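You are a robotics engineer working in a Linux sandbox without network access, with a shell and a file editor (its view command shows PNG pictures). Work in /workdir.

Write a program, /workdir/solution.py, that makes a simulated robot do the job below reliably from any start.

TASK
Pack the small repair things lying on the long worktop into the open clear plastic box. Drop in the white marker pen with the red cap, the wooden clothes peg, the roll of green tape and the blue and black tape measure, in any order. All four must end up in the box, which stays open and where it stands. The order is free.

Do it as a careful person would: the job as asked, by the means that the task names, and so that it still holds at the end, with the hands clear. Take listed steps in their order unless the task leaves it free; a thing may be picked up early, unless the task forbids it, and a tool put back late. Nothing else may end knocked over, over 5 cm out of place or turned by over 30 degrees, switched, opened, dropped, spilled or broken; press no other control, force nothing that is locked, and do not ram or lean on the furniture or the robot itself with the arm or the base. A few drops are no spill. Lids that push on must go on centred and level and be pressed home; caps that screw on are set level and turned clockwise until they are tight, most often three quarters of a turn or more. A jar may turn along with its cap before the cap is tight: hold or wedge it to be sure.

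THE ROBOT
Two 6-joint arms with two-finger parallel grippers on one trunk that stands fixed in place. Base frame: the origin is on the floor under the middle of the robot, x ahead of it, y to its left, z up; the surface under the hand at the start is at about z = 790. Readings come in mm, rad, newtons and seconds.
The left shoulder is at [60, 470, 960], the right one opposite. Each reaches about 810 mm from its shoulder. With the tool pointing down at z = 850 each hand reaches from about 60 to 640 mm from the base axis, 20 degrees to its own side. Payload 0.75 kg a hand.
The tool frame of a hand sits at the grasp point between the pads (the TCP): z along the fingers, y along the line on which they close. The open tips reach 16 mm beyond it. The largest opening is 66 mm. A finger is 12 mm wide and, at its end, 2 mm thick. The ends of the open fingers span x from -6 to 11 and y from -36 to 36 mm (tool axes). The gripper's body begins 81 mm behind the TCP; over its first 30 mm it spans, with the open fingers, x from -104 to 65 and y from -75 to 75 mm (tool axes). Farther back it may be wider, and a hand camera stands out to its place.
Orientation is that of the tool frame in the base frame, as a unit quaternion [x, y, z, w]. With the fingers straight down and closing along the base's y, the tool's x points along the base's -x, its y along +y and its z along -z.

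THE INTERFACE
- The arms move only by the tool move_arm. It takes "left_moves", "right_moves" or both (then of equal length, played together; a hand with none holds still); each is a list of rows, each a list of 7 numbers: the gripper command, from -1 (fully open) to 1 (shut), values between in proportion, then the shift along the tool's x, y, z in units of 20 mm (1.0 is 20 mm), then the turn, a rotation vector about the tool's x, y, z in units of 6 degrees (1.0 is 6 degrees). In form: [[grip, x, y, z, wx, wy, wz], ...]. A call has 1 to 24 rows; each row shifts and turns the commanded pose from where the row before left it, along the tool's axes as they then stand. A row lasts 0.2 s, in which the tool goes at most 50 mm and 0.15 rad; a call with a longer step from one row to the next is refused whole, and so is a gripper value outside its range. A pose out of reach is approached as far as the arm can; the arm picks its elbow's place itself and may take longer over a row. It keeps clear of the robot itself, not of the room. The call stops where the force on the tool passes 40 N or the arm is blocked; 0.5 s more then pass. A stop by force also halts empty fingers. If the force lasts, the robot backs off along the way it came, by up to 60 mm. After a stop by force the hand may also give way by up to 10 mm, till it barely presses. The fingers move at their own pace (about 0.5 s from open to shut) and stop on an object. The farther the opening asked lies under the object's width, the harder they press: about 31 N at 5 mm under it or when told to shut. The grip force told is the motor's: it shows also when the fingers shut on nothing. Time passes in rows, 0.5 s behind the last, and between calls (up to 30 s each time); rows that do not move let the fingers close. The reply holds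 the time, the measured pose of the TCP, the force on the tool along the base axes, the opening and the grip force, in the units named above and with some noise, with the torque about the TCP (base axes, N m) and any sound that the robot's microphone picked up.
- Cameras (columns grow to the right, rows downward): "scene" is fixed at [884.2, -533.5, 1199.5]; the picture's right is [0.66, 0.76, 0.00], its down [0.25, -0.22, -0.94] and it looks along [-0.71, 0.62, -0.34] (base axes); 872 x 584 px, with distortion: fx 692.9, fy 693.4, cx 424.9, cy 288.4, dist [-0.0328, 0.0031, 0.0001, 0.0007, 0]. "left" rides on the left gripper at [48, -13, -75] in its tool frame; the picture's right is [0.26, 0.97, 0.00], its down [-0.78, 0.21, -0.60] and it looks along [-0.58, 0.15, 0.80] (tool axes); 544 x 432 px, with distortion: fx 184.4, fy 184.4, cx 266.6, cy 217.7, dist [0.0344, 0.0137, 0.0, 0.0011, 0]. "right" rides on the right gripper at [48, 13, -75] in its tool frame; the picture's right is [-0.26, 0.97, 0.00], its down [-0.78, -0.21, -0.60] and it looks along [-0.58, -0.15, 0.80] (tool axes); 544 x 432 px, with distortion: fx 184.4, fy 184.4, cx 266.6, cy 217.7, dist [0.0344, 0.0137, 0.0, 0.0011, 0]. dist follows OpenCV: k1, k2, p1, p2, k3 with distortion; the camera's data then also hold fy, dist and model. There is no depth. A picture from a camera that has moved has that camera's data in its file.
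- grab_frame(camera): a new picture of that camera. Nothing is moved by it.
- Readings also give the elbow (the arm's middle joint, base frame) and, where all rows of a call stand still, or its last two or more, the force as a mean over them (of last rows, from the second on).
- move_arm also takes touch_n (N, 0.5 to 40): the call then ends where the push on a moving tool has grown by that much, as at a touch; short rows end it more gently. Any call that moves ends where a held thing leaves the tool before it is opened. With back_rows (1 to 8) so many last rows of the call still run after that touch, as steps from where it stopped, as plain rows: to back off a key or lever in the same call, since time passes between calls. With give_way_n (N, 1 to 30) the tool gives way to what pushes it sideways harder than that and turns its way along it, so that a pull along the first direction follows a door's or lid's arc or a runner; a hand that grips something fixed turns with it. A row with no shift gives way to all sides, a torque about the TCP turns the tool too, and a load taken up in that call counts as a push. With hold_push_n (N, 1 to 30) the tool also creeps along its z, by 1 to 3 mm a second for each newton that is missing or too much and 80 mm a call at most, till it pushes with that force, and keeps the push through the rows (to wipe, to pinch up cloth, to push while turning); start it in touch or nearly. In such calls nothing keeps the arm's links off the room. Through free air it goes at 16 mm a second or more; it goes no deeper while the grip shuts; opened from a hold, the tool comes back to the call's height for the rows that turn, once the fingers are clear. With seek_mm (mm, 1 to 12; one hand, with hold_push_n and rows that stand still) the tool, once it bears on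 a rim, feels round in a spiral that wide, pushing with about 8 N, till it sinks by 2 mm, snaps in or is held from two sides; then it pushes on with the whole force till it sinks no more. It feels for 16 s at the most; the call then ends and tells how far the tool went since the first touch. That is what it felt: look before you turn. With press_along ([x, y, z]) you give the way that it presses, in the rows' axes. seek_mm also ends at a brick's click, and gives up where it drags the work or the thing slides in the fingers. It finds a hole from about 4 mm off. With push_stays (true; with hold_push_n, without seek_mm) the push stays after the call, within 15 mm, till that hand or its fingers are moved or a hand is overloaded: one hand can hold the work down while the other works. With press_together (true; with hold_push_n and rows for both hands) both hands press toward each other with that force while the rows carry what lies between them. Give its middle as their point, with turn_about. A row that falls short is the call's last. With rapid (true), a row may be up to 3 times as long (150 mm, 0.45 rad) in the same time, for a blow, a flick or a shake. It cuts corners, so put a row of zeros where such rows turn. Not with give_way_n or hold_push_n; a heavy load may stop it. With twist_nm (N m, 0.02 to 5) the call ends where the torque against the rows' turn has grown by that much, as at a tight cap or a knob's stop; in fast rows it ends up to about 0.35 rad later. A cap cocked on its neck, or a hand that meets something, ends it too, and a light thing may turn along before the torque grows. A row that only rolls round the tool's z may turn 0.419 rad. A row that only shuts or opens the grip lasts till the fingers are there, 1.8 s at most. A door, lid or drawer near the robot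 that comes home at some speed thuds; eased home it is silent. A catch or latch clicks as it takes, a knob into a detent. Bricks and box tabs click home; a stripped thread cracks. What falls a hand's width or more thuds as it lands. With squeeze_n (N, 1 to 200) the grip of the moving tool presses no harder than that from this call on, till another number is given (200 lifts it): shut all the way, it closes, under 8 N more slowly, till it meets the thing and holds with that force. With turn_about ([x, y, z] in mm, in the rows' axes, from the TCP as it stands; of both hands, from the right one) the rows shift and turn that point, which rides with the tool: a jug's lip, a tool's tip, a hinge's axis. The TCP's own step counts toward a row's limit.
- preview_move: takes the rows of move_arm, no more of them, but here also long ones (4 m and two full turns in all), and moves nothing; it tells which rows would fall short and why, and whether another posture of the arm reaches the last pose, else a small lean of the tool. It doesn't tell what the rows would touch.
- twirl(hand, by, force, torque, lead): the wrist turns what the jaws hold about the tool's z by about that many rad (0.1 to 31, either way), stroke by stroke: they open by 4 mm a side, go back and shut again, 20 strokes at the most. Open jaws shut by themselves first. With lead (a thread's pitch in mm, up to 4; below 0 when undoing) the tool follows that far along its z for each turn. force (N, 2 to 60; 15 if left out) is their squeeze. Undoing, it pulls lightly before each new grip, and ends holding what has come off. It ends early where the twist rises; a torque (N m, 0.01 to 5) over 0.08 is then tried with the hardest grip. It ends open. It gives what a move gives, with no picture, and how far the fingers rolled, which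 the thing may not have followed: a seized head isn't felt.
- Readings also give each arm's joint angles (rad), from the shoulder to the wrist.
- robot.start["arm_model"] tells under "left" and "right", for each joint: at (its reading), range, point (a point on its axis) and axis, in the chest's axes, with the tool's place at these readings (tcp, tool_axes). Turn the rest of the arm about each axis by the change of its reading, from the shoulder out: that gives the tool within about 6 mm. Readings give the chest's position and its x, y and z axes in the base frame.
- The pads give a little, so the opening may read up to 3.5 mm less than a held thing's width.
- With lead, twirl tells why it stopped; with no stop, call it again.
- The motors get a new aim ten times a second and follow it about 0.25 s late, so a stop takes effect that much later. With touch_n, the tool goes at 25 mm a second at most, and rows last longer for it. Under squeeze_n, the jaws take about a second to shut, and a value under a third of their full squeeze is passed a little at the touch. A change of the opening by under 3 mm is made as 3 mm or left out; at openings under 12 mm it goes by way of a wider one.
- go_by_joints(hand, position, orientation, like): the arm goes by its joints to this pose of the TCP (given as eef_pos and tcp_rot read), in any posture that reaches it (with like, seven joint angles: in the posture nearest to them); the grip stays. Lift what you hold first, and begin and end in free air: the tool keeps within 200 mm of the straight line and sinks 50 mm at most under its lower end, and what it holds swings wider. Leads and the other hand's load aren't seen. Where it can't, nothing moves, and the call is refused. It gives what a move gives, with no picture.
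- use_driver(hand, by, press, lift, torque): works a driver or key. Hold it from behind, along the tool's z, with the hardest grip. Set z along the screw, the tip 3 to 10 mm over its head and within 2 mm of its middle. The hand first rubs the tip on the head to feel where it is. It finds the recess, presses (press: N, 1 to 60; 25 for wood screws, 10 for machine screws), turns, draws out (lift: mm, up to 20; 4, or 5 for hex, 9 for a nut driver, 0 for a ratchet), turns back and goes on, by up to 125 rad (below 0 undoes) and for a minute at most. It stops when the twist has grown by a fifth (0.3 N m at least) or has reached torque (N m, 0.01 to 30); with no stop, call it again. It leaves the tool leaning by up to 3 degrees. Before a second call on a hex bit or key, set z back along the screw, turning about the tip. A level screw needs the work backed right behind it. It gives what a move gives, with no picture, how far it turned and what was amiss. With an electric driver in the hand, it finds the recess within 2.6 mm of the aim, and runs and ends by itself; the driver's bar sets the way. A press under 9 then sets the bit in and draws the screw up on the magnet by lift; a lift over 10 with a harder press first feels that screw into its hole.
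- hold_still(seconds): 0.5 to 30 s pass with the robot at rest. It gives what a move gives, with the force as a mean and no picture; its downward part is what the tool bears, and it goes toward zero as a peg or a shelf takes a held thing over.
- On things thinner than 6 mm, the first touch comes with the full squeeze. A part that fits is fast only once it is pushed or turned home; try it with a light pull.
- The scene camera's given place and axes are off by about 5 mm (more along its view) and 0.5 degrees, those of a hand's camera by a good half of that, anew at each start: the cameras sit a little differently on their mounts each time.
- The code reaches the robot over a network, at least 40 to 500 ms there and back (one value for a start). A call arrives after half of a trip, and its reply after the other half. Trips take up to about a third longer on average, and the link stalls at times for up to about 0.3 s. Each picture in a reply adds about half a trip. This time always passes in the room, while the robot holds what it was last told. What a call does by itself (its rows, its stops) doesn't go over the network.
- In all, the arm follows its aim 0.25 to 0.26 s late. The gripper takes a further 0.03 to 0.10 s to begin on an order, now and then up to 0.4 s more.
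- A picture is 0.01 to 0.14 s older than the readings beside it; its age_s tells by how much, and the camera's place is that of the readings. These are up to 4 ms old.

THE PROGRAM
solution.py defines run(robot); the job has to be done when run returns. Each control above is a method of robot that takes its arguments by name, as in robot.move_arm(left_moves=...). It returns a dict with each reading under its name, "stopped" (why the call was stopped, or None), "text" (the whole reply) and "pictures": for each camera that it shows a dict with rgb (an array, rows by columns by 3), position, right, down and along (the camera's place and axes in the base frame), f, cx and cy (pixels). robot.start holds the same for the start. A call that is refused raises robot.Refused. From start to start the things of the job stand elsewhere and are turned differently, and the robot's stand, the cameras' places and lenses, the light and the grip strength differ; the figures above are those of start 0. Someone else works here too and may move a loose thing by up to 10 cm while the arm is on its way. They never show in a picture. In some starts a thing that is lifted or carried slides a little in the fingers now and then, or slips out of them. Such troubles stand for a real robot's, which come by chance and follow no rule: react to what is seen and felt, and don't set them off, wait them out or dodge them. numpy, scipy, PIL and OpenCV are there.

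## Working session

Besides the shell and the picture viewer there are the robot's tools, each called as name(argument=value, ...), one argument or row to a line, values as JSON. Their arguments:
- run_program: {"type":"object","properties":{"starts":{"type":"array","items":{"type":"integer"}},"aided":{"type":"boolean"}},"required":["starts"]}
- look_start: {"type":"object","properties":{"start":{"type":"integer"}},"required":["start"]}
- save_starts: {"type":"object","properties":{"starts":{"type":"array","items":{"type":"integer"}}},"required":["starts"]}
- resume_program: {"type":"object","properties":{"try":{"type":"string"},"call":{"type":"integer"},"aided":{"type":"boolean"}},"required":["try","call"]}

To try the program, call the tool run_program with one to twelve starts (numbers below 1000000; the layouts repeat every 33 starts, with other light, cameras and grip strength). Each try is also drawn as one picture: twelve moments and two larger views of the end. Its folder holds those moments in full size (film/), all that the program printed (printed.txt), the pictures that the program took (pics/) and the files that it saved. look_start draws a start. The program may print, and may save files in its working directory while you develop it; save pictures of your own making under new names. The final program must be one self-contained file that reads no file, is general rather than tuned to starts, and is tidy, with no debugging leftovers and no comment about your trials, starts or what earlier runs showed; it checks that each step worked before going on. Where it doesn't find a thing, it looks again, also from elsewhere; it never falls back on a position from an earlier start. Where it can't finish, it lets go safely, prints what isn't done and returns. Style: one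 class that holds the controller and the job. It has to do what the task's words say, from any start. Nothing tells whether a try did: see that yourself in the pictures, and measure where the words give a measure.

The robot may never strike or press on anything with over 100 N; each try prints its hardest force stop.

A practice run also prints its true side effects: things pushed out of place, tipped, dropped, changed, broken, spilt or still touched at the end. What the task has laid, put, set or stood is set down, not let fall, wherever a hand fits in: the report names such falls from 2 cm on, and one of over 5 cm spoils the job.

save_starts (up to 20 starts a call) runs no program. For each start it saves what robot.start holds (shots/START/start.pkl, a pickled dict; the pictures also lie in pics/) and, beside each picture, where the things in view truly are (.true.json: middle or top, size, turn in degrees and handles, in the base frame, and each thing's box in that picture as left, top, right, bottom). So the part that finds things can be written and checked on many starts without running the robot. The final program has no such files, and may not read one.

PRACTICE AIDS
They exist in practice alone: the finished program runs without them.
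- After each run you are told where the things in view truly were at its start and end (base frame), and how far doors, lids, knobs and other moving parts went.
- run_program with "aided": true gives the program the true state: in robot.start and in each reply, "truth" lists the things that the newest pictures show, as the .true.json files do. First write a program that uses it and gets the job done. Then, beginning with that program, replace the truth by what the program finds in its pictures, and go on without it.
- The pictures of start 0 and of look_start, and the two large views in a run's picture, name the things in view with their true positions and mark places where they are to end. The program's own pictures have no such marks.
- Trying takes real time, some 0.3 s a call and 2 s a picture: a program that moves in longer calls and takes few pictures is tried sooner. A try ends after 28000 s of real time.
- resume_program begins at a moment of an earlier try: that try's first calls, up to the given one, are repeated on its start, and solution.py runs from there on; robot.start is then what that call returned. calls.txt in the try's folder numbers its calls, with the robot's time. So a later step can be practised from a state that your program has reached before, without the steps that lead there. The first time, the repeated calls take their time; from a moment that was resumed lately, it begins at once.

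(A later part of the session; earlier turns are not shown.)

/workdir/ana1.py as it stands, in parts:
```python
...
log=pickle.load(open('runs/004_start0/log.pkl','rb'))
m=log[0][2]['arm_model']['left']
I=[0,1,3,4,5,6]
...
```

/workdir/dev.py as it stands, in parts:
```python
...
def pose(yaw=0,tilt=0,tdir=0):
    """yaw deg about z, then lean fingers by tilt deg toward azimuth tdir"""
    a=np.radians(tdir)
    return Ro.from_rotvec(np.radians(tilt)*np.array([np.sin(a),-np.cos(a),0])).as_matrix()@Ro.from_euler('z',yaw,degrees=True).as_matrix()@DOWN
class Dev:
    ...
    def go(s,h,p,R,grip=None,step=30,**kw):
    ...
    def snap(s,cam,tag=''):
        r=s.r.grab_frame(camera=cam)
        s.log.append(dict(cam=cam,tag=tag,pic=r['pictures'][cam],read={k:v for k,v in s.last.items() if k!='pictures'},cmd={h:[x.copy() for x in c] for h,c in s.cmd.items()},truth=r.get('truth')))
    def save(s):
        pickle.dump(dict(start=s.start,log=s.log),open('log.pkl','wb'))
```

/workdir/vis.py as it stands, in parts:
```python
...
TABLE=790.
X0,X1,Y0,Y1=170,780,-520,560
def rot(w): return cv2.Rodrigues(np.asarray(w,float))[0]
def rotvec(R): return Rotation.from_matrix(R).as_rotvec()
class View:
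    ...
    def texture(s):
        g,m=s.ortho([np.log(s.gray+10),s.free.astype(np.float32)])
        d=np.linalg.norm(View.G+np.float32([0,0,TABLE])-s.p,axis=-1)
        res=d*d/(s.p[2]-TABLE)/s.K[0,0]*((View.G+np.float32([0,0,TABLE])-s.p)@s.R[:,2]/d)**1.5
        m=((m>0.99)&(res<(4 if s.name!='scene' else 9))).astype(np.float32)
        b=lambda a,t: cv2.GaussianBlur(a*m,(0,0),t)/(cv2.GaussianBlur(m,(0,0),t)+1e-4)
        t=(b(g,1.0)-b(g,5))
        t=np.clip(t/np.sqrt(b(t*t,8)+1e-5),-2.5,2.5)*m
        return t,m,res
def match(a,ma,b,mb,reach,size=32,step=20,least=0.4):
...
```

View /workdir/v/a.png

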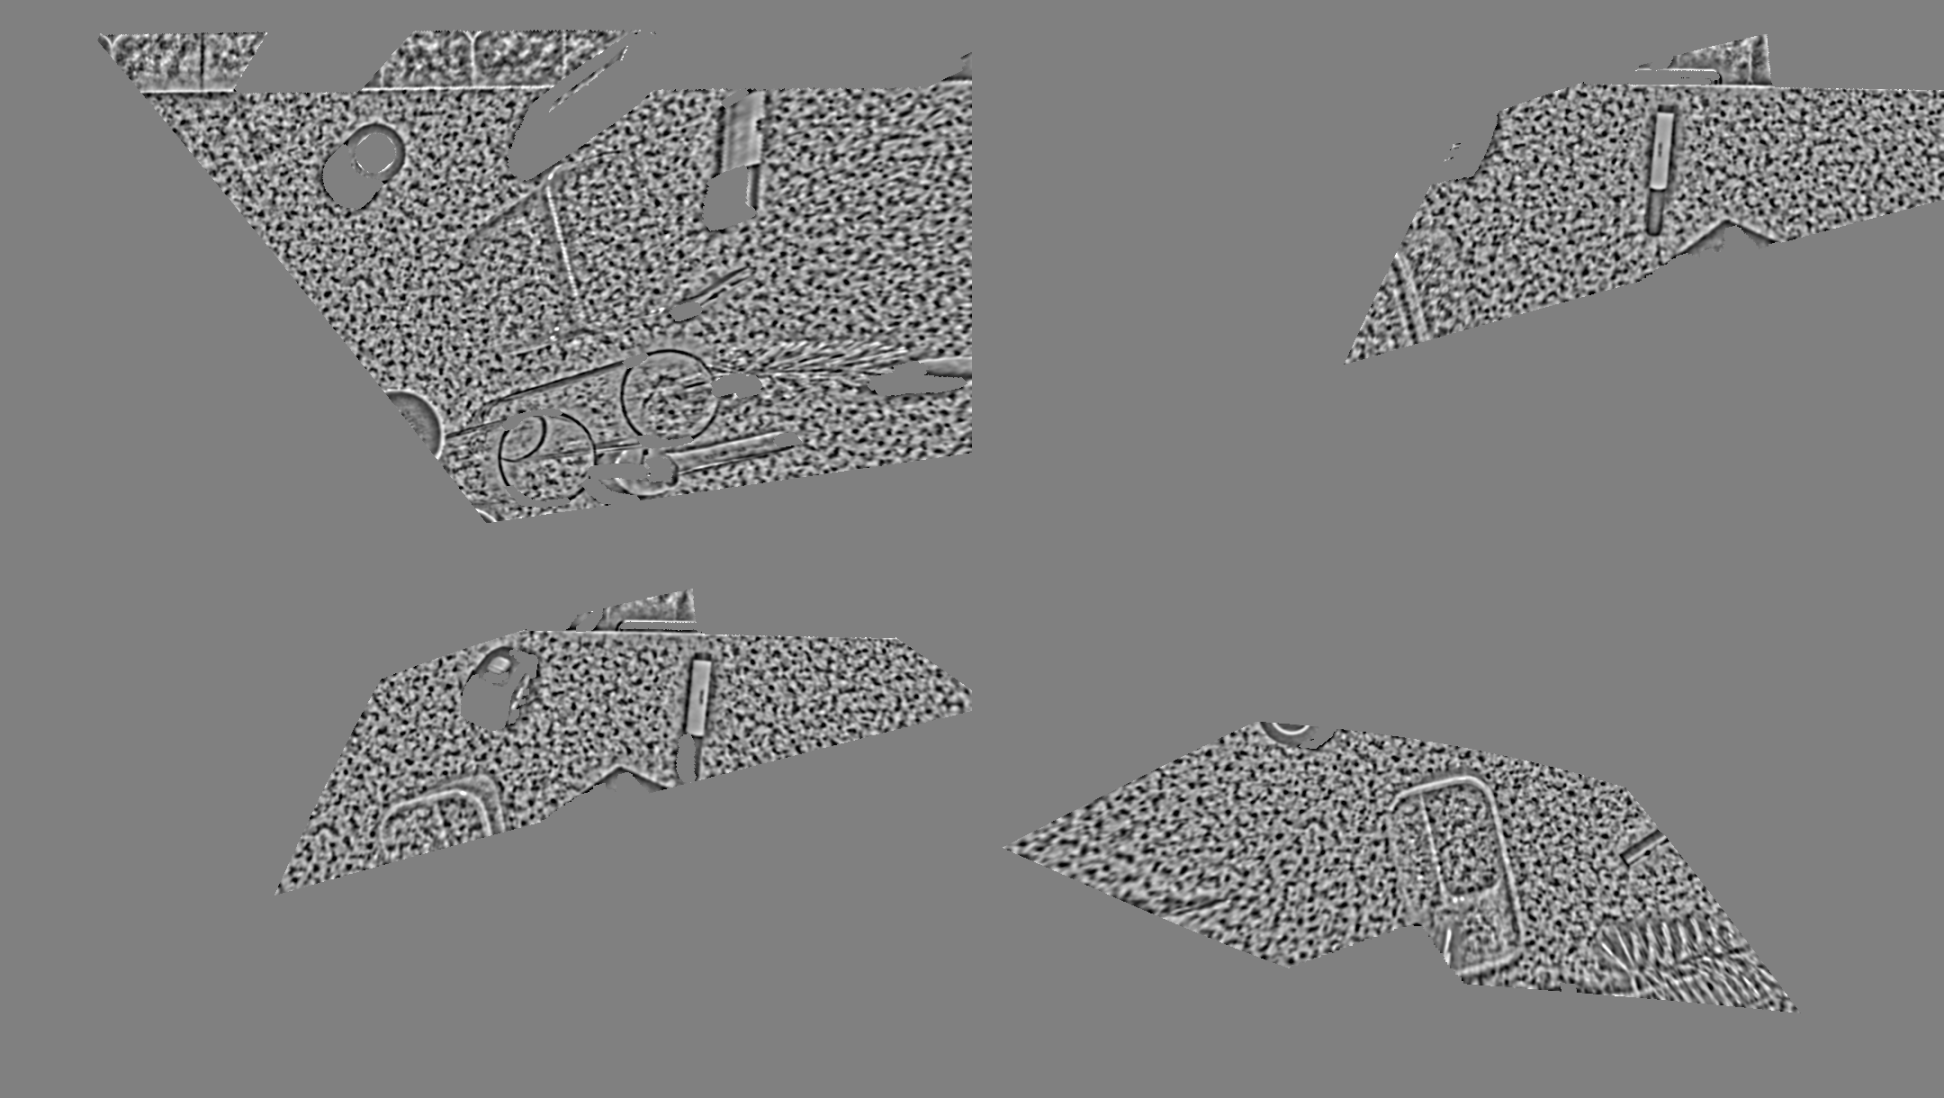

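```bash
cd /workdir; sed -i 's/res=d\*d\/(s.p\[2\]-TABLE)\/s.K\[0,0\]\*((View.G+np.float32(\[0,0,TABLE\])-s.p)@s.R\[:,2\]\/d)\*\*1.5/res=d*d\/(s.p[2]-TABLE)\/s.K[0,0]*np.abs((View.G+np.float32([0,0,TABLE])-s.p)@s.R[:,2]\/d)**1.5/' vis.py
cat >> vis.py <<'E'
def hit(R,p,d,z=TABLE):
    w=d@R.T; return p+w*((z-p[2])/w[...,2:])
def to_cam(v,xy): return (np.c_[xy,np.full(len(xy),TABLE)]-v.p)@v.R
def adjust(V,links,sp=5,sr=4,its=6,fixed=()):
    n=len(V)
    for it in range(its):
        H=np.zeros((6*n,6*n));g=np.zeros(6*n);allr=[]
        for a,b,da,Rb,pb,xy,sig in links:
            def f(x):
                P=hit(rot(x[3:6])@V[a].R,V[a].p+x[:3],da)
                return (hit(Rb,pb,(P-V[b].p-x[6:9])@(rot(x[9:])@V[b].R))[:,:2]-xy)/sig[:,None]
            r=f(np.zeros(12)); eps=np.tile([1e-2]*3+[1e-5]*3,2)
            J=np.stack([(f(e)-r)/e.sum() for e in np.diag(eps)],-1)
            w=1/(1+(r*r).sum(1)/(4*(1 if it>1 else 25))); allr.append(np.linalg.norm(r,axis=1))
            idx=np.r_[6*a:6*a+6,6*b:6*b+6]
            H[np.ix_(idx,idx)]+=np.einsum('nki,nkj,n->ij',J,J,w); g[idx]+=np.einsum('nki,nk,n->i',J,r,w)
        for k,v in enumerate(V):
            s=np.r_[[6]*3,[0.009]*3] if v.name=='scene' else np.r_[[sp]*3,[np.radians(sr)]*3]
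            r=np.r_[v.p-v.p0,rotvec(v.R@v.R0.T)]
            H[6*k:6*k+6,6*k:6*k+6]+=np.diag(1/s**2); g[6*k:6*k+6]+=r/s**2
        x=-np.linalg.solve(H,g).reshape(-1,6)
        for v,d in zip(V,x): v.p=v.p+d[:3]; v.R=rot(d[3:])@v.R
    return np.median(np.concatenate(allr))
def link(V,T,a,b,reach):
    m=match(T[a][0],T[a][1],T[b][0],T[b][1],reach)
    if len(m)<10: return None
    H,inl=cv2.findHomography(m[:,:2],m[:,2:4],cv2.RANSAC,2.5); m=m[inl.ravel()>0]
    if len(m)<10: return None
    i=lambda t,q: t[2][(q[:,0]-X0).astype(int),(q[:,1]-Y0).astype(int)]
    sig=0.1*np.hypot(i(T[a],m[:,:2]),i(T[b],m[:,2:4]))
    return (a,b,to_cam(V[a],m[:,:2]),V[b].R.copy(),V[b].p.copy(),m[:,2:4],sig)
def solve(V):
    T=[v.texture() for v in V]
    adjust(V,[l for k in range(1,len(V)) if (l:=link(V,T,k,0,60))])
    T=[v.texture() for v in V]
    links=[l for k in range(1,len(V)) for j in range(k) if (l:=link(V,T,k,j,5))]
    print('links',len(links),sum(len(l[2]) for l in links),'med',adjust(V,links))
E
cat > t2.py <<'E'
from vis import *; from mont import *; import time,sys
np.set_printoptions(precision=1,suppress=True,linewidth=200)
for s in (0,3,11):
    D=pickle.load(open(f'runs/005_start{s}/log.pkl','rb'));L=D['log']
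    V=[View(e['pic'],e['cam']) for e in L]
    solve(V)
    pickle.dump([(v.R,v.p) for v in V],open(f'runs/005_start{s}/ba.pkl','wb'))
    for v,e in zip(V,L):
        if v.name=='scene': print('scene',v.p-v.p0,np.degrees(rotvec(v.R@v.R0.T)));continue
        P=np.array(e['read'][v.name+'_eef_pos']);Rt=Rotation.from_quat(e['read'][v.name+'_tcp_rot']).as_matrix()
        dR=v.R@v.R0.T
        Pt=v.p+dR@(P-v.p0)
        if s!=11: print(v.name[0],P.round(),'cam',v.p-v.p0,'tcp',Pt-P,'rot',np.degrees(rotvec(dR)),'in tool',Rt.T@np.degrees(rotvec(dR)),'mount',Rt.T@(v.p0-P))
E
time python3 t2.py
```

```text
links 225 20117 med 0.42334234145111554
scene [-2.9  0.5  0.7] [-0.5  0.2  0.5]
l [ 330.  300. 1004.] cam [ 1.2 -1.1  1.9] tcp [-2.8 -0.9 -0.6] rot [-1.2  2.7  2.1] in tool [ 1.2  2.7 -2.1] mount [ 48.7 -12.5 -73.7]
l [415. 300. 981.] cam [ 1.  -0.7  0.2] tcp [-2.4  0.4 -3.1] rot [-1.4  2.7  2.4] in tool [ 0.8  2.6 -2.7] mount [ 48.5 -12.4 -74.1]
l [427. 163. 984.] cam [2.4 1.3 0.2] tcp [-0.   3.4 -3.1] rot [-1.   2.7  2.4] in tool [ 0.7  2.4 -2.8] mount [ 49.1 -12.7 -74.4]
l [339. 153. 982.] cam [3.  1.1 2.5] tcp [-1.1  2.1  0.1] rot [-0.5  2.8  2. ] in tool [ 0.5  2.8 -2. ] mount [ 48.5 -12.2 -74.4]
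l [317.  13. 982.] cam [4.5 2.7 2.5] tcp [ 1.5  4.7 -0.5] rot [-0.1  2.8  2. ] in tool [ 0.7  2.7 -2.2] mount [ 48.5 -13.  -74.3]
l [417.  29. 971.] cam [3.7 2.4 0.7] tcp [ 2.   4.9 -2.8] rot [-0.6  2.9  2.3] in tool [ 0.7  2.4 -2.8] mount [ 48.5 -12.  -74.4]
l [419.  30. 939.] cam [4.4 2.1 0.7] tcp [ 2.9  4.9 -2.6] rot [-0.5  2.8  2.5] in tool [ 0.4  2.3 -3. ] mount [ 49.3 -12.5 -74.3]
l [361. 196. 921.] cam [3.3 1.2 0.8] tcp [-2.2  0.9 -0.2] rot [-0.6  2.7  2.3] in tool [-2.1  1.9 -2.3] mount [ 47.5 -12.2 -74.2]
l [359. 199. 922.] cam [ 0.1  0.9 -0.2] tcp [-1.7  0.2 -0. ] rot [-0.9  3.   2.4] in tool [ 3.  -0.9 -2.4] mount [ 48.6 -13.2 -74.3]
l [ 304.  328. 1048.] cam [ 1.  -1.2  1.4] tcp [-2.9 -1.4 -1. ] rot [-1.3  2.7  1.8] in tool [ 1.3  2.7 -1.8] mount [ 49.2 -11.9 -74.3]
l [ 303.  329. 1048.] cam [ 1.1 -1.4  1.5] tcp [-2.8 -1.7 -0.9] rot [-1.3  2.7  1.8] in tool [ 1.3  2.7 -1.8] mount [ 48.8 -11.9 -74.5]
r [ 330. -301. 1006.] cam [-1.4 -1.3 -1.6] tcp [ 1.4  0.9 -0. ] rot [ 0.4 -1.9  2. ] in tool [-0.4 -1.9 -2. ] mount [ 48.6  13.  -74.3]
r [ 414. -300.  982.] cam [-2.2 -0.8 -0.9] tcp [0.  1.5 1.1] rot [-0.1 -1.8  2. ] in tool [-0.4 -1.7 -2. ] mount [ 48.4  13.1 -74.3]
r [ 427. -164.  982.] cam [-2.4 -1.  -0.5] tcp [-1.   1.9  1.9] rot [ 0.3 -1.8  2. ] in tool [-0.5 -1.8 -2. ] mount [ 48.7  13.5 -74.3]
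r [ 340. -152.  983.] cam [-2.2 -1.1 -1.6] tcp [ 0.3  1.7 -0.2] rot [ 0.7 -1.7  2. ] in tool [-0.8 -1.6 -2. ] mount [ 49.1  12.9 -74.3]
r [320. -14. 983.] cam [-3.2 -1.4 -1. ] tcp [-1.9  1.8  0.7] rot [ 0.9 -1.4  2. ] in tool [-0.7 -1.6 -2. ] mount [ 48.6  13.3 -74.6]
r [417. -27. 975.] cam [-3.2 -0.9 -0.2] tcp [-2.6  2.2  2.1] rot [ 0.5 -1.7  2.1] in tool [-0.6 -1.7 -2. ] mount [ 48.5  13.1 -74.7]
r [417. -27. 940.] cam [-3.3 -0.9  0.3] tcp [-2.8  2.3  2.7] rot [ 0.5 -1.7  2.1] in tool [-0.7 -1.7 -2.1] mount [ 48.7  13.1 -74. ]
r [ 361. -197.  922.] cam [-4.6 -0.3 -0.5] tcp [-1.1  0.4 -0.2] rot [ 0.1 -1.4  2. ] in tool [-1.3 -0.6 -2. ] mount [ 48.5  12.5 -74.8]
r [ 360. -199.  922.] cam [-0.2  2.  -1.2] tcp [-0.3  3.9  0. ] rot [ 1.1 -1.2  2. ] in tool [ 1.2 -1.1 -2. ] mount [ 47.8  13.4 -74.4]
r [ 301. -327. 1045.] cam [-0.7 -0.9 -2.4] tcp [ 2.   1.2 -0.9] rot [ 0.3 -1.8  2. ] in tool [-0.3 -1.8 -2. ] mount [ 48.7  13.  -74.6]
r [ 301. -328. 1046.] cam [-0.5 -1.2 -2.2] tcp [ 2.3  0.9 -0.6] rot [ 0.4 -1.8  1.9] in tool [-0.3 -1.8 -1.9] mount [ 49.1  13.2 -74.4]
links 215 19158 med 0.4039684861720788
scene [-0.1 -7.6  1.8] [-0.5  0.2  0. ]
l [ 330.  302. 1006.] cam [-2.3  3.5 -2.4] tcp [-1.7  7.8 -1.2] rot [ 2.8 -0.6  0.9] in tool [-2.8 -0.6 -0.9] mount [ 47.5 -13.6 -73.8]
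l [414. 301. 980.] cam [-0.3  2.7 -2. ] tcp [-0.   5.9 -0.9] rot [ 2.3 -0.5  0.8] in tool [-2.4 -0.5 -0.2] mount [ 47.  -13.7 -73.8]
l [428. 164. 980.] cam [ 0.3 -0.3 -2.3] tcp [ 1.4  2.7 -1. ] rot [ 1.9 -1.1  0.9] in tool [-2.3 -0.5 -0.2] mount [ 46.7 -14.7 -74.1]
l [341. 152. 981.] cam [-2.3  0.8 -3.9] tcp [-0.8  4.8 -2. ] rot [ 2.5 -1.4  1. ] in tool [-2.5 -1.3 -1. ] mount [ 48.8 -14.2 -74.6]
l [319.  13. 980.] cam [-1.7 -2.9 -4.1] tcp [ 0.5  0.7 -2.2] rot [ 1.8 -1.9  1.4] in tool [-2.6 -1.2 -1. ] mount [ 47.4 -13.9 -73.8]
l [418.  28. 967.] cam [-0.  -3.5 -2.8] tcp [ 1.6 -0.7 -1.5] rot [ 1.6 -1.4  1.2] in tool [-2.4 -0.6 -0.3] mount [ 47.7 -12.8 -73.6]
l [419.  29. 938.] cam [ 0.  -3.7 -3.4] tcp [ 1.4 -1.4 -2.1] rot [ 1.5 -1.4  0.9] in tool [-2.2 -0.6  0. ] mount [ 48.1 -12.8 -72.8]
l [361. 197. 922.] cam [-5.5  1.7 -5.3] tcp [-4.7  5.  -2.9] rot [ 2.5 -0.9  0.4] in tool [-0.5 -2.6 -0.5] mount [ 48.6 -13.3 -74.3]
l [360. 200. 922.] cam [-1.1 -2.  -1.8] tcp [ 0.6  1.2 -3.4] rot [ 2.3 -1.   0.4] in tool [-1.   2.3 -0.5] mount [ 47.9 -12.3 -74.1]
l [ 302.  327. 1048.] cam [-2.   3.9 -1.4] tcp [-1.6  8.6 -0.2] rot [ 2.8 -0.6  1.3] in tool [-2.8 -0.5 -1.3] mount [ 48.3 -13.2 -74. ]
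l [ 301.  328. 1047.] cam [-2.2  4.  -1.2] tcp [-1.7  8.7  0. ] rot [ 2.8 -0.6  1.3] in tool [-2.8 -0.6 -1.3] mount [ 47.8 -13.4 -74.1]
r [ 329. -302. 1006.] cam [ 2.7 -0.6  0.1] tcp [ 0.8 -5.4 -0.2] rot [-0.8  0.6 -4.5] in tool [0.8 0.5 4.5] mount [ 47.4  13.2 -73.7]
r [ 415. -300.  982.] cam [ 3.8 -0.7  0.4] tcp [ 2.1 -5.2 -0.3] rot [ 0.4  0.6 -4.5] in tool [0.7 0.5 4.4] mount [ 47.2  12.5 -74.1]
r [ 428. -164.  983.] cam [2.5 1.5 0.1] tcp [ 2.  -3.3 -0.8] rot [ 0.6  0.7 -4.4] in tool [0.8 0.5 4.4] mount [ 47.1  13.2 -74.5]
r [ 341. -153.  984.] cam [ 2.7  0.7 -1.7] tcp [ 1.2 -4.6 -1.6] rot [-1.2  0.3 -4.5] in tool [1.2 0.2 4.5] mount [ 48.5  13.4 -74.9]
r [320. -12. 984.] cam [ 0.4  3.6 -2. ] tcp [ 0.6 -1.7 -2.2] rot [-0.4  0.2 -4.5] in tool [1.2 0.3 4.4] mount [ 47.8  13.4 -73.8]
r [418. -28. 970.] cam [ 1.   3.2 -0.8] tcp [ 1.5 -1.7 -1.7] rot [ 0.7  0.8 -4.3] in tool [0.8 0.5 4.3] mount [ 47.8  12.3 -74. ]
r [418. -28. 939.] cam [ 1.1  3.  -1. ] tcp [ 1.8 -1.9 -2. ] rot [ 0.7  0.9 -4.3] in tool [0.9 0.5 4.3] mount [ 48.2  12.2 -73.8]
r [ 360. -198.  923.] cam [ 6.2 -7.4 -3.2] tcp [  1.7 -10.2  -2. ] rot [-1.5  0.5 -4.5] in tool [ 1.2 -1.   4.6] mount [ 47.3  12.3 -74.2]
r [ 358. -199.  924.] cam [-8.4 -1.4 -0.9] tcp [-5.7 -3.5 -1.7] rot [-0.8  0.8 -4.6] in tool [-0.8  0.8  4.6] mount [ 48.8  11.9 -74.5]
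r [ 302. -328. 1048.] cam [ 2.4 -0.4  0.6] tcp [ 0.7 -5.1  0.3] rot [-0.8  0.6 -4.5] in tool [0.8 0.5 4.5] mount [ 48.   12.1 -74.4]
r [ 300. -330. 1047.] cam [ 2.6 -0.4  0.7] tcp [ 0.7 -5.1  0.4] rot [-0.8  0.6 -4.5] in tool [0.8 0.6 4.5] mount [ 47.8  12.5 -74.5]
links 226 18629 med 0.425022159707163
scene [  8.1 -11.8  -6.2] [-0.1  0.   0.2]
real	0m35.394s
user	0m33.979s
sys	0m2.001s
```

```bash
cd /workdir; cat > solution.py <<'E'
import sys; sys.path.insert(0,'/workdir')
from dev import *
def run(robot):
    d=Dev(robot)
    d.go('right',[300,-330,1050],pose(),1)
    d.go('left',[300,330,1050],pose(),1)
    d.snap('scene')
    for h,s in (('left',1),):
        for x,y,z,yaw,t in [(330,300,1000,0,0),(420,300,980,0,15),(430,160,980,-15,20),(340,150,980,0,0),(320,10,980,-20,10),(420,30,980,-25,25),
                            (490,70,900,0,15),(470,90,900,-60,20),(470,40,900,-100,25),(470,110,890,60,0),(440,70,900,-150,0),(440,70,900,100,0),
                            (300,0,900,0,10),(290,-20,900,-60,10),(280,-20,900,-120,0),(280,-20,900,60,0),(350,200,860,0,0),(540,120,860,0,15)]:
            d.go(h,[x,s*y,z],pose(s*yaw,t,s*yaw),1)
            d.snap(h)
    d.go('left',[350,200,1000],pose(),1)
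    for yaw,g in ((0,-1),(90,-1),(90,1),(-90,1)):
        d.go('left',[280,400,1010],pose(yaw),g)
        d.snap('scene','hand'); d.snap('left','hand')
    d.go('left',[300,330,1050],pose(),1)
    for x,y,z,yaw,t in [(330,-220,880,0,0),(330,-200,880,70,0),(300,-60,900,60,0),(380,-30,930,50,25),(400,30,900,55,35)]:
        d.go('right',[x,y,z],pose(yaw,t,yaw),1)
        d.snap('right')
    for x in (540,560,580,600,620):
        print(x,robot.preview_move(left_moves=[[1,0,0,4,0,0,0],[1,-(x-300)/20,6.5,0,0,0,0]])['text'])
    d.save()
E
```

```text
(no output)
```

run_program(
  starts=[2],
  aided=true,
)

```text
start 2: the program ran to its end; ended at 83 s after 70 calls; force stops 0; side effects: none; picture: runs/006_start2/film.png
truly, at the start (base frame, mm): marker pen middle [326.0, 208.0, 799.0], turned -164.0 degrees; food box middle [451.0, 74.0, 820.0], turned 94.0 degrees; clothes peg middle [525.0, 118.0, 795.0], turned -86.0 degrees; insulating tape middle [308.0, -217.0, 799.0], turned -7.0 degrees; tape measure middle [251.0, -29.0, 823.0], turned -146.0 degrees; tumbler middle [600.0, 70.0, 836.0], turned -90.0 degrees; teaspoon middle [525.0, -230.0, 797.0], turned -85.0 degrees; adjustable spanner middle [630.0, 270.0, 798.0], turned -78.0 degrees; bottle brush middle [545.0, 400.0, 822.0], turned -86.0 degrees; mug middle [620.0, -170.0, 837.0], turned -130.0 degrees; tumbler middle [650.0, -30.0, 836.0], turned -90.0 degrees
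truly, at the end (base frame, mm): marker pen middle [326.0, 208.0, 799.0], turned -164.0 degrees; food box middle [451.0, 74.0, 820.0], turned 94.0 degrees; clothes peg middle [525.0, 118.0, 795.0], turned -86.0 degrees; insulating tape middle [308.0, -217.0, 799.0], turned -7.0 degrees; tape measure middle [251.0, -29.0, 823.0], turned -146.0 degrees; tumbler middle [601.0, 64.0, 836.0], turned -82.0 degrees; adjustable spanner middle [630.0, 270.0, 798.0], turned -78.0 degrees; tumbler middle [650.0, -30.0, 836.0], turned -90.0 degrees; mug middle [620.0, -170.0, 837.0], turned -130.0 degrees; bottle brush middle [545.0, 400.0, 822.0], turned -86.0 degrees; teaspoon middle [525.0, -230.0, 797.0], turned -85.0 degrees; milk jug middle [720.0, -125.0, 840.0], turned -100.0 degrees; kitchen scale tare button middle [774.0, -35.0, 809.0], slid to -0.0 (shut 0.0, open 2.0); kitchen scale middle [860.0, 20.0, 799.0], turned -90.0 degrees; new carbon block cartridge middle [900.0, 300.0, 915.0], turned -50.0 degrees; mug middle [660.0, -300.0, 837.0], turned -160.0 degrees
truly, parts that move: top drawer slides from 0 (shut) to 400 (open) mm: 0 at the start, 0 to 0 on the way, 0 at the end; kitchen scale tare button slides from 0 (shut) to 2 (open) mm: -0 at the start, -0 to -0 on the way, -0 at the end
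 0.5]  []
left [340. 150. 980.] [340.7, 152.7, 982.8] [-0.2 -0.6 -0.2]  []
left [320.  10. 980.] [319.8, 13.9, 983.1] [ 0.1 -0.1  0.5]  []
left [420.  30. 980.] [417.3, 26.8, 972.9] [0.9 0.6 0.2]  []
left [490.  70. 900.] [488.4, 69.0, 902.0] [ 0.1  0.1 -0.5]  []
left [470.  90. 900.] [468.0, 89.1, 884.6] [1.2 1.4 0.1]  []
left [470.  40. 900.] [468.0, 40.1, 901.6] [ 0.1  0.1 -0.1]  []
left [470. 110. 890.] [468.5, 108.9, 892.7] [-0.3 -0.  -0.8]  []
left [440.  70. 900.] [455.8, 92.5, 897.2] [ -0.3   0.1 -78.3]  []
left [440.  70. 900.] [456.5, 91.7, 896.8] [ -0.3   0.1 -77.9]  []
left [300.   0. 900.] [359.3, 212.9, 889.9] [ -0.4   1.1 -78. ]  []
left [290. -20. 900.] [336.6, 220.6, 898.3] [ -0.5  -0.4 -77.8]  []
left [280. -20. 900.] [336.0, 229.4, 890.2] [ -0.6   1.2 -77.8]  []
left [280. -20. 900.] [335.2, 229.8, 890.6] [ -0.2   0.8 -78.6]  []
left [350. 200. 860.] [562.7, 204.9, 856.8] [ -0.6  -0.1 -78. ]  []
left [540. 120. 860.] [538.2, 65.0, 857.7] [  2.6   3.7 -78.1]  []
left [ 350.  200. 1000.] [561.6, 183.9, 928.9] [ -2.    1.  -78.1]  []
left [ 280.  400. 1010.] [562.5, 187.3, 930.9] [ -1.9   1.  -78.2]  []
left [ 280.  400. 1010.] [562.4, 187.4, 934.5] [ -1.7   0.8 -78.6]  []
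left [ 280.  400. 1010.] [562.5, 187.3, 952.1] [ -1.3  -1.  -78.4]  []
left [ 280.  400. 1010.] [563.0, 187.3, 937.5] [ -1.7   0.4 -77.8]  []
left [ 300.  330. 1050.] [501.0, 154.3, 976.1] [ -1.4   0.9 -78.3]  []
right [ 330. -220.  880.] [329.3, -221.7, 883.7] [0.3 0.1 0.1]  []
right [ 330. -200.  880.] [329.0, -202.1, 883.4] [ 0.5 -0.1 -0.6]  []
right [300. -60. 900.] [298.5, -63.9, 903.3] [ 0.3 -0.1  0. ]  []
right [380. -30. 930.] [376.4, -31.0, 916.4] [-1.6  1.4  0.4]  []
right [400.  30. 900.] [399.8, 25.9, 904.9] [-0.   0.2 -0.2]  []
540 left hand would fall short: row 2 (row 2: the arm is stretched; short by 225.0 mm and 0.0 rad; no clear posture reaches the last pose from here)
560 left hand would fall short: row 2 (row 2: the arm is stretched; short by 242.0 mm and 0.0 rad; no clear posture reaches the last pose from here)
580 left hand would fall short: row 2 (row 2: the arm is stretched; short by 259.0 mm and 0.0 rad; no clear posture reaches the last pose from here)
600 left hand would fall short: row 2 (row 2: the arm is stretched; short by 278.0 mm and 0.0 rad; no clear posture reaches the last pose from here)
620 left hand would fall short: row 2 (row 2: the arm is stretched; short by 296.0 mm and 0.0 rad; no clear posture reaches the last pose from here)
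```

```bash
cd /workdir; python3 -c "
import pickle
L=pickle.load(open('runs/006_start2/log.pkl','rb'))['log']
for k in (10,11,12,18): print(L[k]['read']['text'].replace('\n',' | ')[:1500],'\n'); 
print([k for k in L[11]['read']])
" | sed 's/right_[a-z_ ]*: [^|]*|//g'
```

```text
time_s: 25.6 | left_eef_pos: [468.5, 108.9, 892.7] | left_tcp_rot: [-0.494, 0.87, -0.002, -0.001] | left_ft_force: [-19.4, 16.2, -3.8] | left_ft_torque: [-0.13, -0.28, -0.06] | left_width: 0.0 | left_grasp_force: 19.1 | left_joint angles: [0.723, 0.75, 0.0, 0.974, 0.003, 1.412, 1.756] | left_elbow: [245.9, 306.0, 1139.0] |         left joints allow a turn about the tool's z of: [4.712, -1.222] | chest position: [0.2, -0.1, 960.0] | chest axes: [[1.0, 0.0, 0.0], [0.0, 1.0, 0.0], [0.0, 0.0, 1.0]] 

time_s: 28.6 | left_eef_pos: [455.8, 92.5, 897.2] | left_tcp_rot: [0.912, -0.409, -0.001, 0.002] | left_ft_force: [-20.6, 20.4, -4.0] | left_ft_torque: [-0.26, -0.36, 0.0] | left_width: 0.0 | left_grasp_force: 18.9 | left_joint angles: [0.759, 0.759, 0.0, 0.944, 0.005, 1.438, 3.058] | left_elbow: [240.9, 298.3, 1137.1] | left hand out of reach, approached as far as the arm can: row 11 (row 11: joint 6 at its end (1 is at the shoulder); short by 2.0 mm and 0.052 rad) |         left joints allow a turn about the tool's z of: [6.109, 0.0] | chest position: [0.2, -0.1, 960.0] | chest axes: [[1.0, 0.0, 0.0], [0.0, 1.0, 0.0], [0.0, 0.0, 1.0]] 

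time_s: 32.6 | left_eef_pos: [456.5, 91.7, 896.8] | left_tcp_rot: [-0.192, 0.981, -0.001, -0.002] | left_ft_force: [-7.4, 7.2, -0.3] | left_ft_torque: [0.18, 0.12, 0.02] | left_width: 0.0 | left_grasp_force: 18.7 | left_joint angles: [0.759, 0.766, 0.0, 0.934, 0.005, 1.443, 1.143] | left_elbow: [242.0, 296.9, 1134.8] |         left joints allow a turn about the tool's z of: [4.189, -1.92] | chest position: [0.2, -0.1, 960.0] | chest axes: [[1.0, 0.0, 0.0], [0.0, 1.0, 0.0], [0.0, 0.0, 1.0]] 

time_s: 52.6 | left_eef_pos: [538.2, 65.0, 857.7] | left_tcp_rot: [0.627, 0.773, -0.061, 0.072] | left_ft_force: [-10.4, 8.6, 0.7] | left_ft_torque: [-0.13, -0.37, 0.04] | left_width: 0.0 | left_grasp_force: 18.8 | left_joint angles: [0.663, 1.187, 0.0, 0.262, 0.124, 1.55, -0.695] | left_elbow: [297.0, 285.2, 1016.8] | left hand out of reach, approached as far as the arm can: row 6 (row 6: joint 2 at its end (1 is at the shoulder); short by 31.0 mm and 0.035 rad) |         left joints allow a turn about the tool's z of: [2.269, -3.665] | chest position: [0.2, -0.1, 960.0] | chest axes: [[1.0, 0.0, 0.0], [0.0, 1.0, 0.0], [0.0, 0.0, 1.0]] 

['stopped', 'text', 'time_s', 'left_eef_pos', 'left_tcp_rot', 'left_ft_force', 'left_ft_torque', 'left_width', 'left_grasp_force', 'left_joint angles', 'left_elbow', 'left hand out of reach, approached as far as the arm can', 'right_eef_pos', 'right_tcp_rot', 'right_ft_force', 'right_ft_torque', 'right_width', 'right_grasp_force', 'right_joint angles', 'right_elbow', "left joints allow a turn about the tool's z of", 'chest position', 'chest axes', 'truth']
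```

```bash
cd /workdir; cat > dev.py <<'E'
import numpy as np, pickle
from scipy.spatial.transform import Rotation as Ro
DOWN=np.diag([-1.,1,-1])
PLAY=np.array([0.003,0.014,0.010,0.002,0.006,0.007])
def pose(yaw=0,tilt=0,tdir=0):
    a=np.radians(tdir)
    return Ro.from_rotvec(np.radians(tilt)*np.array([np.sin(a),-np.cos(a),0])).as_matrix()@Ro.from_euler('z',yaw,degrees=True).as_matrix()@DOWN
def Rz(a):
    c,s=np.cos(a),np.sin(a);o=np.zeros_like(c);return np.stack([c,-s,o,s,c,o,o,o,o+1],-1).reshape(np.shape(a)+(3,3))
def Ry(a):
    c,s=np.cos(a),np.sin(a);o=np.zeros_like(c);return np.stack([c,o,s,o,o+1,o,-s,o,c],-1).reshape(np.shape(a)+(3,3))
class Arm:
    def __init__(s,h,start):
        m=start['arm_model'][h];pt=np.array(m['point']);s.h=h
        k=1 if h=='right' else -1
        s.sign=np.array([k,1,1,k,1,k])
        s.sh=pt[1]+[0,0,960]
        s.l1,s.l2,s.l3=305.9,300,200; s.crook=0.1974
        print(h,np.linalg.norm(pt[3]-pt[1]),np.linalg.norm(pt[5]-pt[3]),np.linalg.norm(m['tcp']-pt[5]))
        s.u=s.read(start); s.way=np.zeros(6)
    def read(s,r):
        return s.ik(np.array(r[s.h+'_eef_pos']),Ro.from_quat(r[s.h+'_tcp_rot']).as_matrix())
    def fk(s,a):
        R=Rz(a[0])@Ry(a[1]+a[2])@Rz(a[3])@Ry(a[4])@Rz(a[5])
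        t=np.array([a[1]+s.crook,a[1]+a[2]]);l=np.array([s.l1,s.l2])
        return s.sh+Rz(a[0])@[l@np.sin(t),0,l@np.cos(t)]+s.l3*R[:,2],R
    def ik(s,p,R):
        w=p-s.l3*R[...,2]-s.sh; d=np.linalg.norm(w,axis=-1)
        a0=np.arctan2(w[...,1],w[...,0])
        bend=np.arccos(np.clip((d*d-s.l1**2-s.l2**2)/(2*s.l1*s.l2),-1,1))
        up=np.arccos(w[...,2]/d)-np.arctan2(s.l2*np.sin(bend),s.l1+s.l2*np.cos(bend))
        M=np.swapaxes(Rz(a0)@Ry(up+bend),-1,-2)@R
        return np.stack([a0,up-s.crook,bend+s.crook,np.arctan2(M[...,1,2],M[...,0,2]),np.arccos(np.clip(M[...,2,2],-1,1)),np.arctan2(M[...,2,1],-M[...,2,0])],-1)
class Dev:
    def __init__(s,robot):
        s.r=robot; s.last=robot.start; s.log=[]; s.grip={'left':-1,'right':-1}
        s.arm={h:Arm(h,robot.start) for h in s.grip}
        s.start={k:v for k,v in robot.start.items()}
    def go(s,h,p,R,grip=None,step=30,**kw):
        A=s.arm[h]
        if grip is not None: s.grip[h]=grip
        p=np.array(p,float); q=A.read(s.last); goal=A.ik(p,R); p0,R0=A.fk(q)
        n=int(max(1,np.ceil(np.linalg.norm(p-p0)/step),np.ceil(np.abs(goal-q)[3:].sum()/0.11)))
        mid=A.u-q-PLAY*A.way; prev=q; rows=[]; pc,Rc=A.fk(A.u)
        for t in np.arange(1,n+1)/n:
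            a=A.ik(p0+(p-p0)*t,A.fk(q+(goal-q)*t)[1])
            A.way=np.where(np.abs(a-prev)>0.001,np.sign(a-prev),A.way); prev=a
            A.u=a+mid+PLAY*A.way
            pn,Rn=A.fk(A.u); w=Ro.from_matrix(Rc.T@Rn).as_rotvec()
            k=int(np.ceil(max(np.linalg.norm(pn-pc)/48,np.linalg.norm(w)/0.145,1e-6)))
            for i in range(k):
                rows.append([float(v) for v in [s.grip[h],*((Rc@Ro.from_rotvec(w*i/k).as_matrix()).T@(pn-pc)/k/20),*(np.degrees(w)/k/6)]])
            pc,Rc=pn,Rn
        for i in range(0,len(rows),24):
            s.last=s.r.move_arm(**{h+'_moves':rows[i:i+24]},**kw)
            if s.last['stopped']: print('STOP',s.last['stopped'])
            for k in s.last:
                if 'reach' in k: print(k,s.last[k]); raise SystemExit
        q=A.read(s.last)
        print(h[0],np.round(p),np.round(s.last[h+'_eef_pos']-p,1),np.round((q-goal)*1000).astype(int),'lag',np.round((A.u-q)*1000).astype(int),A.way.astype(int))
    def snap(s,cam,tag=''):
        r=s.r.grab_frame(camera=cam)
        s.log.append(dict(cam=cam,tag=tag,pic=r['pictures'][cam],read={k:v for k,v in s.last.items() if k!='pictures'},truth=r.get('truth')))
    def save(s):
        pickle.dump(dict(start=s.start,log=s.log),open('log.pkl','wb'))
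E
cat > solution.py <<'E'
import sys; sys.path.insert(0,'/workdir')
from dev import *
def run(robot):
    d=Dev(robot)
    d.go('right',[300,-330,1050],pose(),1)
    d.go('left',[300,330,1050],pose(),1)
    d.snap('scene')
    for h,s in (('left',1),):
        for x,y,z,yaw,t in [(330,300,1000,0,0),(420,300,980,0,15),(430,160,980,-15,20),(340,150,980,0,0),(320,10,980,-20,10),(420,30,980,-25,25),
                            (490,70,910,0,15),(470,30,910,-60,20),(460,30,910,-100,25),(460,120,900,60,0),(440,70,900,-150,0),(440,120,900,100,0),
                            (290,0,900,0,10),(280,-40,900,-60,10),(250,-50,900,-120,0),(280,0,900,60,0),(350,200,880,0,0),(540,140,900,0,15)]:
            d.go(h,[x,s*y,z],pose(s*yaw,t,s*yaw),1)
            d.go(h,[x,s*y,z],pose(s*yaw,t,s*yaw),1)
            d.snap(h)
    d.go('left',[350,200,1000],pose(),1)
    for yaw,g in ((0,-1),(90,-1),(90,1),(-90,1)):
        d.go('left',[300,380,1010],pose(yaw),g)
        d.snap('scene','hand'); d.snap('left','hand')
    d.go('left',[300,330,1050],pose(),1)
    for x,y,z,yaw,t in [(330,-220,880,0,0),(330,-200,880,70,0),(290,-40,900,60,0),(380,-30,930,50,25),(440,60,910,55,35)]:
        d.go('right',[x,y,z],pose(yaw,t,yaw),1)
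        d.snap('right')
    d.go('right',[300,-330,1050],pose(),1)
    for r in (560,580,590,595,600,595,590,580):
        for k in range(3): d.go('right',[60+(r+70)*0.707,-470+(r+70)*0.707,930+0.1*k-(r-560)*0.2],pose(45,20.5,45),1)
    d.save()
E
```

```text
(no output)
```

run_program(
  starts=[2],
  aided=true,
)

```text
start 2: the program ran to its end; ended at 143 s after 102 calls; force stops 0; side effects: none; picture: runs/007_start2/film.png
truly, at the start (base frame, mm): marker pen middle [326.0, 208.0, 799.0], turned -164.0 degrees; food box middle [451.0, 74.0, 820.0], turned 94.0 degrees; clothes peg middle [525.0, 118.0, 795.0], turned -86.0 degrees; insulating tape middle [308.0, -217.0, 799.0], turned -7.0 degrees; tape measure middle [251.0, -29.0, 823.0], turned -146.0 degrees; tumbler middle [600.0, 70.0, 836.0], turned -90.0 degrees; teaspoon middle [525.0, -230.0, 797.0], turned -85.0 degrees; adjustable spanner middle [630.0, 270.0, 798.0], turned -78.0 degrees; bottle brush middle [545.0, 400.0, 822.0], turned -86.0 degrees; mug middle [620.0, -170.0, 837.0], turned -130.0 degrees; tumbler middle [650.0, -30.0, 836.0], turned -90.0 degrees
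truly, at the end (base frame, mm): marker pen middle [326.0, 208.0, 799.0], turned -164.0 degrees; food box middle [451.0, 74.0, 820.0], turned 94.0 degrees; clothes peg middle [525.0, 118.0, 795.0], turned -86.0 degrees; insulating tape middle [308.0, -217.0, 799.0], turned -7.0 degrees; tape measure middle [251.0, -29.0, 823.0], turned -146.0 degrees; teaspoon middle [525.0, -230.0, 797.0], turned -85.0 degrees; bottle brush middle [545.0, 400.0, 822.0], turned -86.0 degrees; measuring jug middle [585.0, -445.0, 862.0], turned -90.0 degrees; filter cupboard door middle [237.0, -155.0, 412.0], turned to 0.0 degrees (shut 0.0, open 88.0); adjustable spanner middle [630.0, 270.0, 798.0], turned -78.0 degrees; mug middle [620.0, -170.0, 837.0], turned -130.0 degrees; corner cupboard door middle [237.0, -508.0, 412.0], turned to 0.0 degrees (shut 0.0, open 80.0)
truly, parts that move: top drawer slides from 0 (shut) to 400 (open) mm: 0 at the start, 0 to 0 on the way, 0 at the end; kitchen scale tare button slides from 0 (shut) to 2 (open) mm: -0 at the start, -0 to -0 on the way, -0 at the end; filter cupboard door turns from 0 (shut) to 88 (open) degrees: 0 at the start, 0 to 0 on the way, 0 at the end; corner cupboard door turns from 0 (shut) to 80 (open) degrees: 0 at the start, 0 to 0 on the way, 0 at the end
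] lag [ -3  12 -14   5  13  -7] [-1  1 -1  1  1 -1]
r [ 330. -220.  880.] [-2.   3.7 -1.1] [ 12  10 -11  -2  10  19] lag [  3  23 -14 -12  -5   5] [ 1  1 -1 -1 -1  1]
r [ 330. -200.  880.] [ 3.9  1.8 -1.8] [ -1  11 -10  -6  -7  -5] lag [ 4 11 -4 -6  2 -5] [ 1  1 -1 -1 -1 -1]
r [290. -40. 900.] [-1.7 -3.1 -0.4] [ 2 -5  9 -6  6  6] lag [  2  16 -13   0   8   4] [ 1  1 -1 -1  1  1]
r [380. -30. 930.] [ -0.8  -1.1 -10. ] [-1 20 -6  3 12  1] lag [ -3 -33  13  -4 -17   2] [-1 -1  1 -1 -1  1]
r [440.  60. 910.] [ 1.6 -0.5  9.8] [ -2 -17   4  -3  -4  -7] lag [ -1  12 -11   3 -13  -5] [-1  1 -1  1 -1 -1]
r [ 300. -330. 1050.] [-1.9  1.  -2.1] [ -2  -8  14  12 -14   3] lag [ 1 -8 -5 -9 12  6] [-1 -1  1  1  1  1]
r [505. -25. 930.] [ 0.3  0.4 -0.8] [ -1  11 -20   3  16 -13] lag [  8   9  -5 -12  -3   5] [ 1  1 -1  1  1 -1]
r [505. -25. 930.] [-0.2  0.7 -9.6] [ 3 14  4 -8 -8 13] lag [  4 -33  11  -8  -7   6] [ 1 -1  1 -1 -1  1]
r [505. -25. 930.] [ 1.  -1.4 -3.2] [-1  6 -2 -7  2 -6] lag [ -1 -39  -7   4   3  -1] [-1 -1 -1  1  1 -1]
r [520. -10. 926.] [ 0.5  0.7 12.3] [ -2 -15  -7   8   4  10] lag [ 1  4  0 -4 -1  2] [-1  1 -1  1  1  1]
r [520. -10. 926.] [-2.9  2.3 -4.1] [  6  -3  18  -2 -12  -3] lag [ 1  7  2 -7 -1 -9] [ 1  1  1 -1 -1 -1]
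r [520. -10. 926.] [ 1.9 -1.3  4. ] [ -3  13 -39   0  27   5] lag [ -2  -6  21  -3 -17   0] [-1  1 -1  1  1  1]
r [527.  -3. 924.] [-4.1 -0.8  1.3] [  3 -38  69   2 -33  -7] lag [  1  32 -48  -5  17  -7] [ 1  1 -1  1  1 -1]
r [527.  -3. 924.] [-0.9 -4.  -0.1] [ -3 -36  71  -3 -35   3] lag [  -2   68 -119   -6   52    5] [-1  1 -1 -1  1  1]
r [527.  -3. 924.] [-3.  -0.6 -3.3] [  3 -32  73  -1 -42  -3] lag [   1  100 -192   -2   94   -7] [ 1  1 -1  1  1 -1]
r [530.   0. 923.] [ -7.3  -8.8 -30.8] [ -2 -15 119   1 -57   7] lag [  -3  115 -311   -2  151    0] [-1  1 -1  1  1  1]
r [530.   0. 923.] [-5.6 -8.2 13.3] [  -4 -158  271    4 -149  -15] lag [   1  245 -582   -6  289    1] [-1 -1 -1  1 -1 -1]
r [530.   0. 923.] [-25.2 -23.8 -21.3] [   2 -263  572   -2 -277   11] lag [    5   536 -1154    -7   578     4] [ 1  1 -1 -1  1  1]
r [534.   4. 922.] [-76.2 -72.7 -24.1] [   5 -568 1141   -2 -574    0] lag [    0  1105 -2294    -6  1151   -10] [ 1  1 -1 -1  1 -1]
r [534.   4. 922.] [-248.1 -249.2  -85.1] [   -5 -1128  2285    13 -1180   -22] lag [    4  2233 -4579   -19  2332    12] [ 1  1 -1 -1  1 -1]
right hand out of reach, approached as far as the arm can row 4 (row 4: the arm would meet the robot's body; short by 18.0 mm and 0.0 rad)
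```

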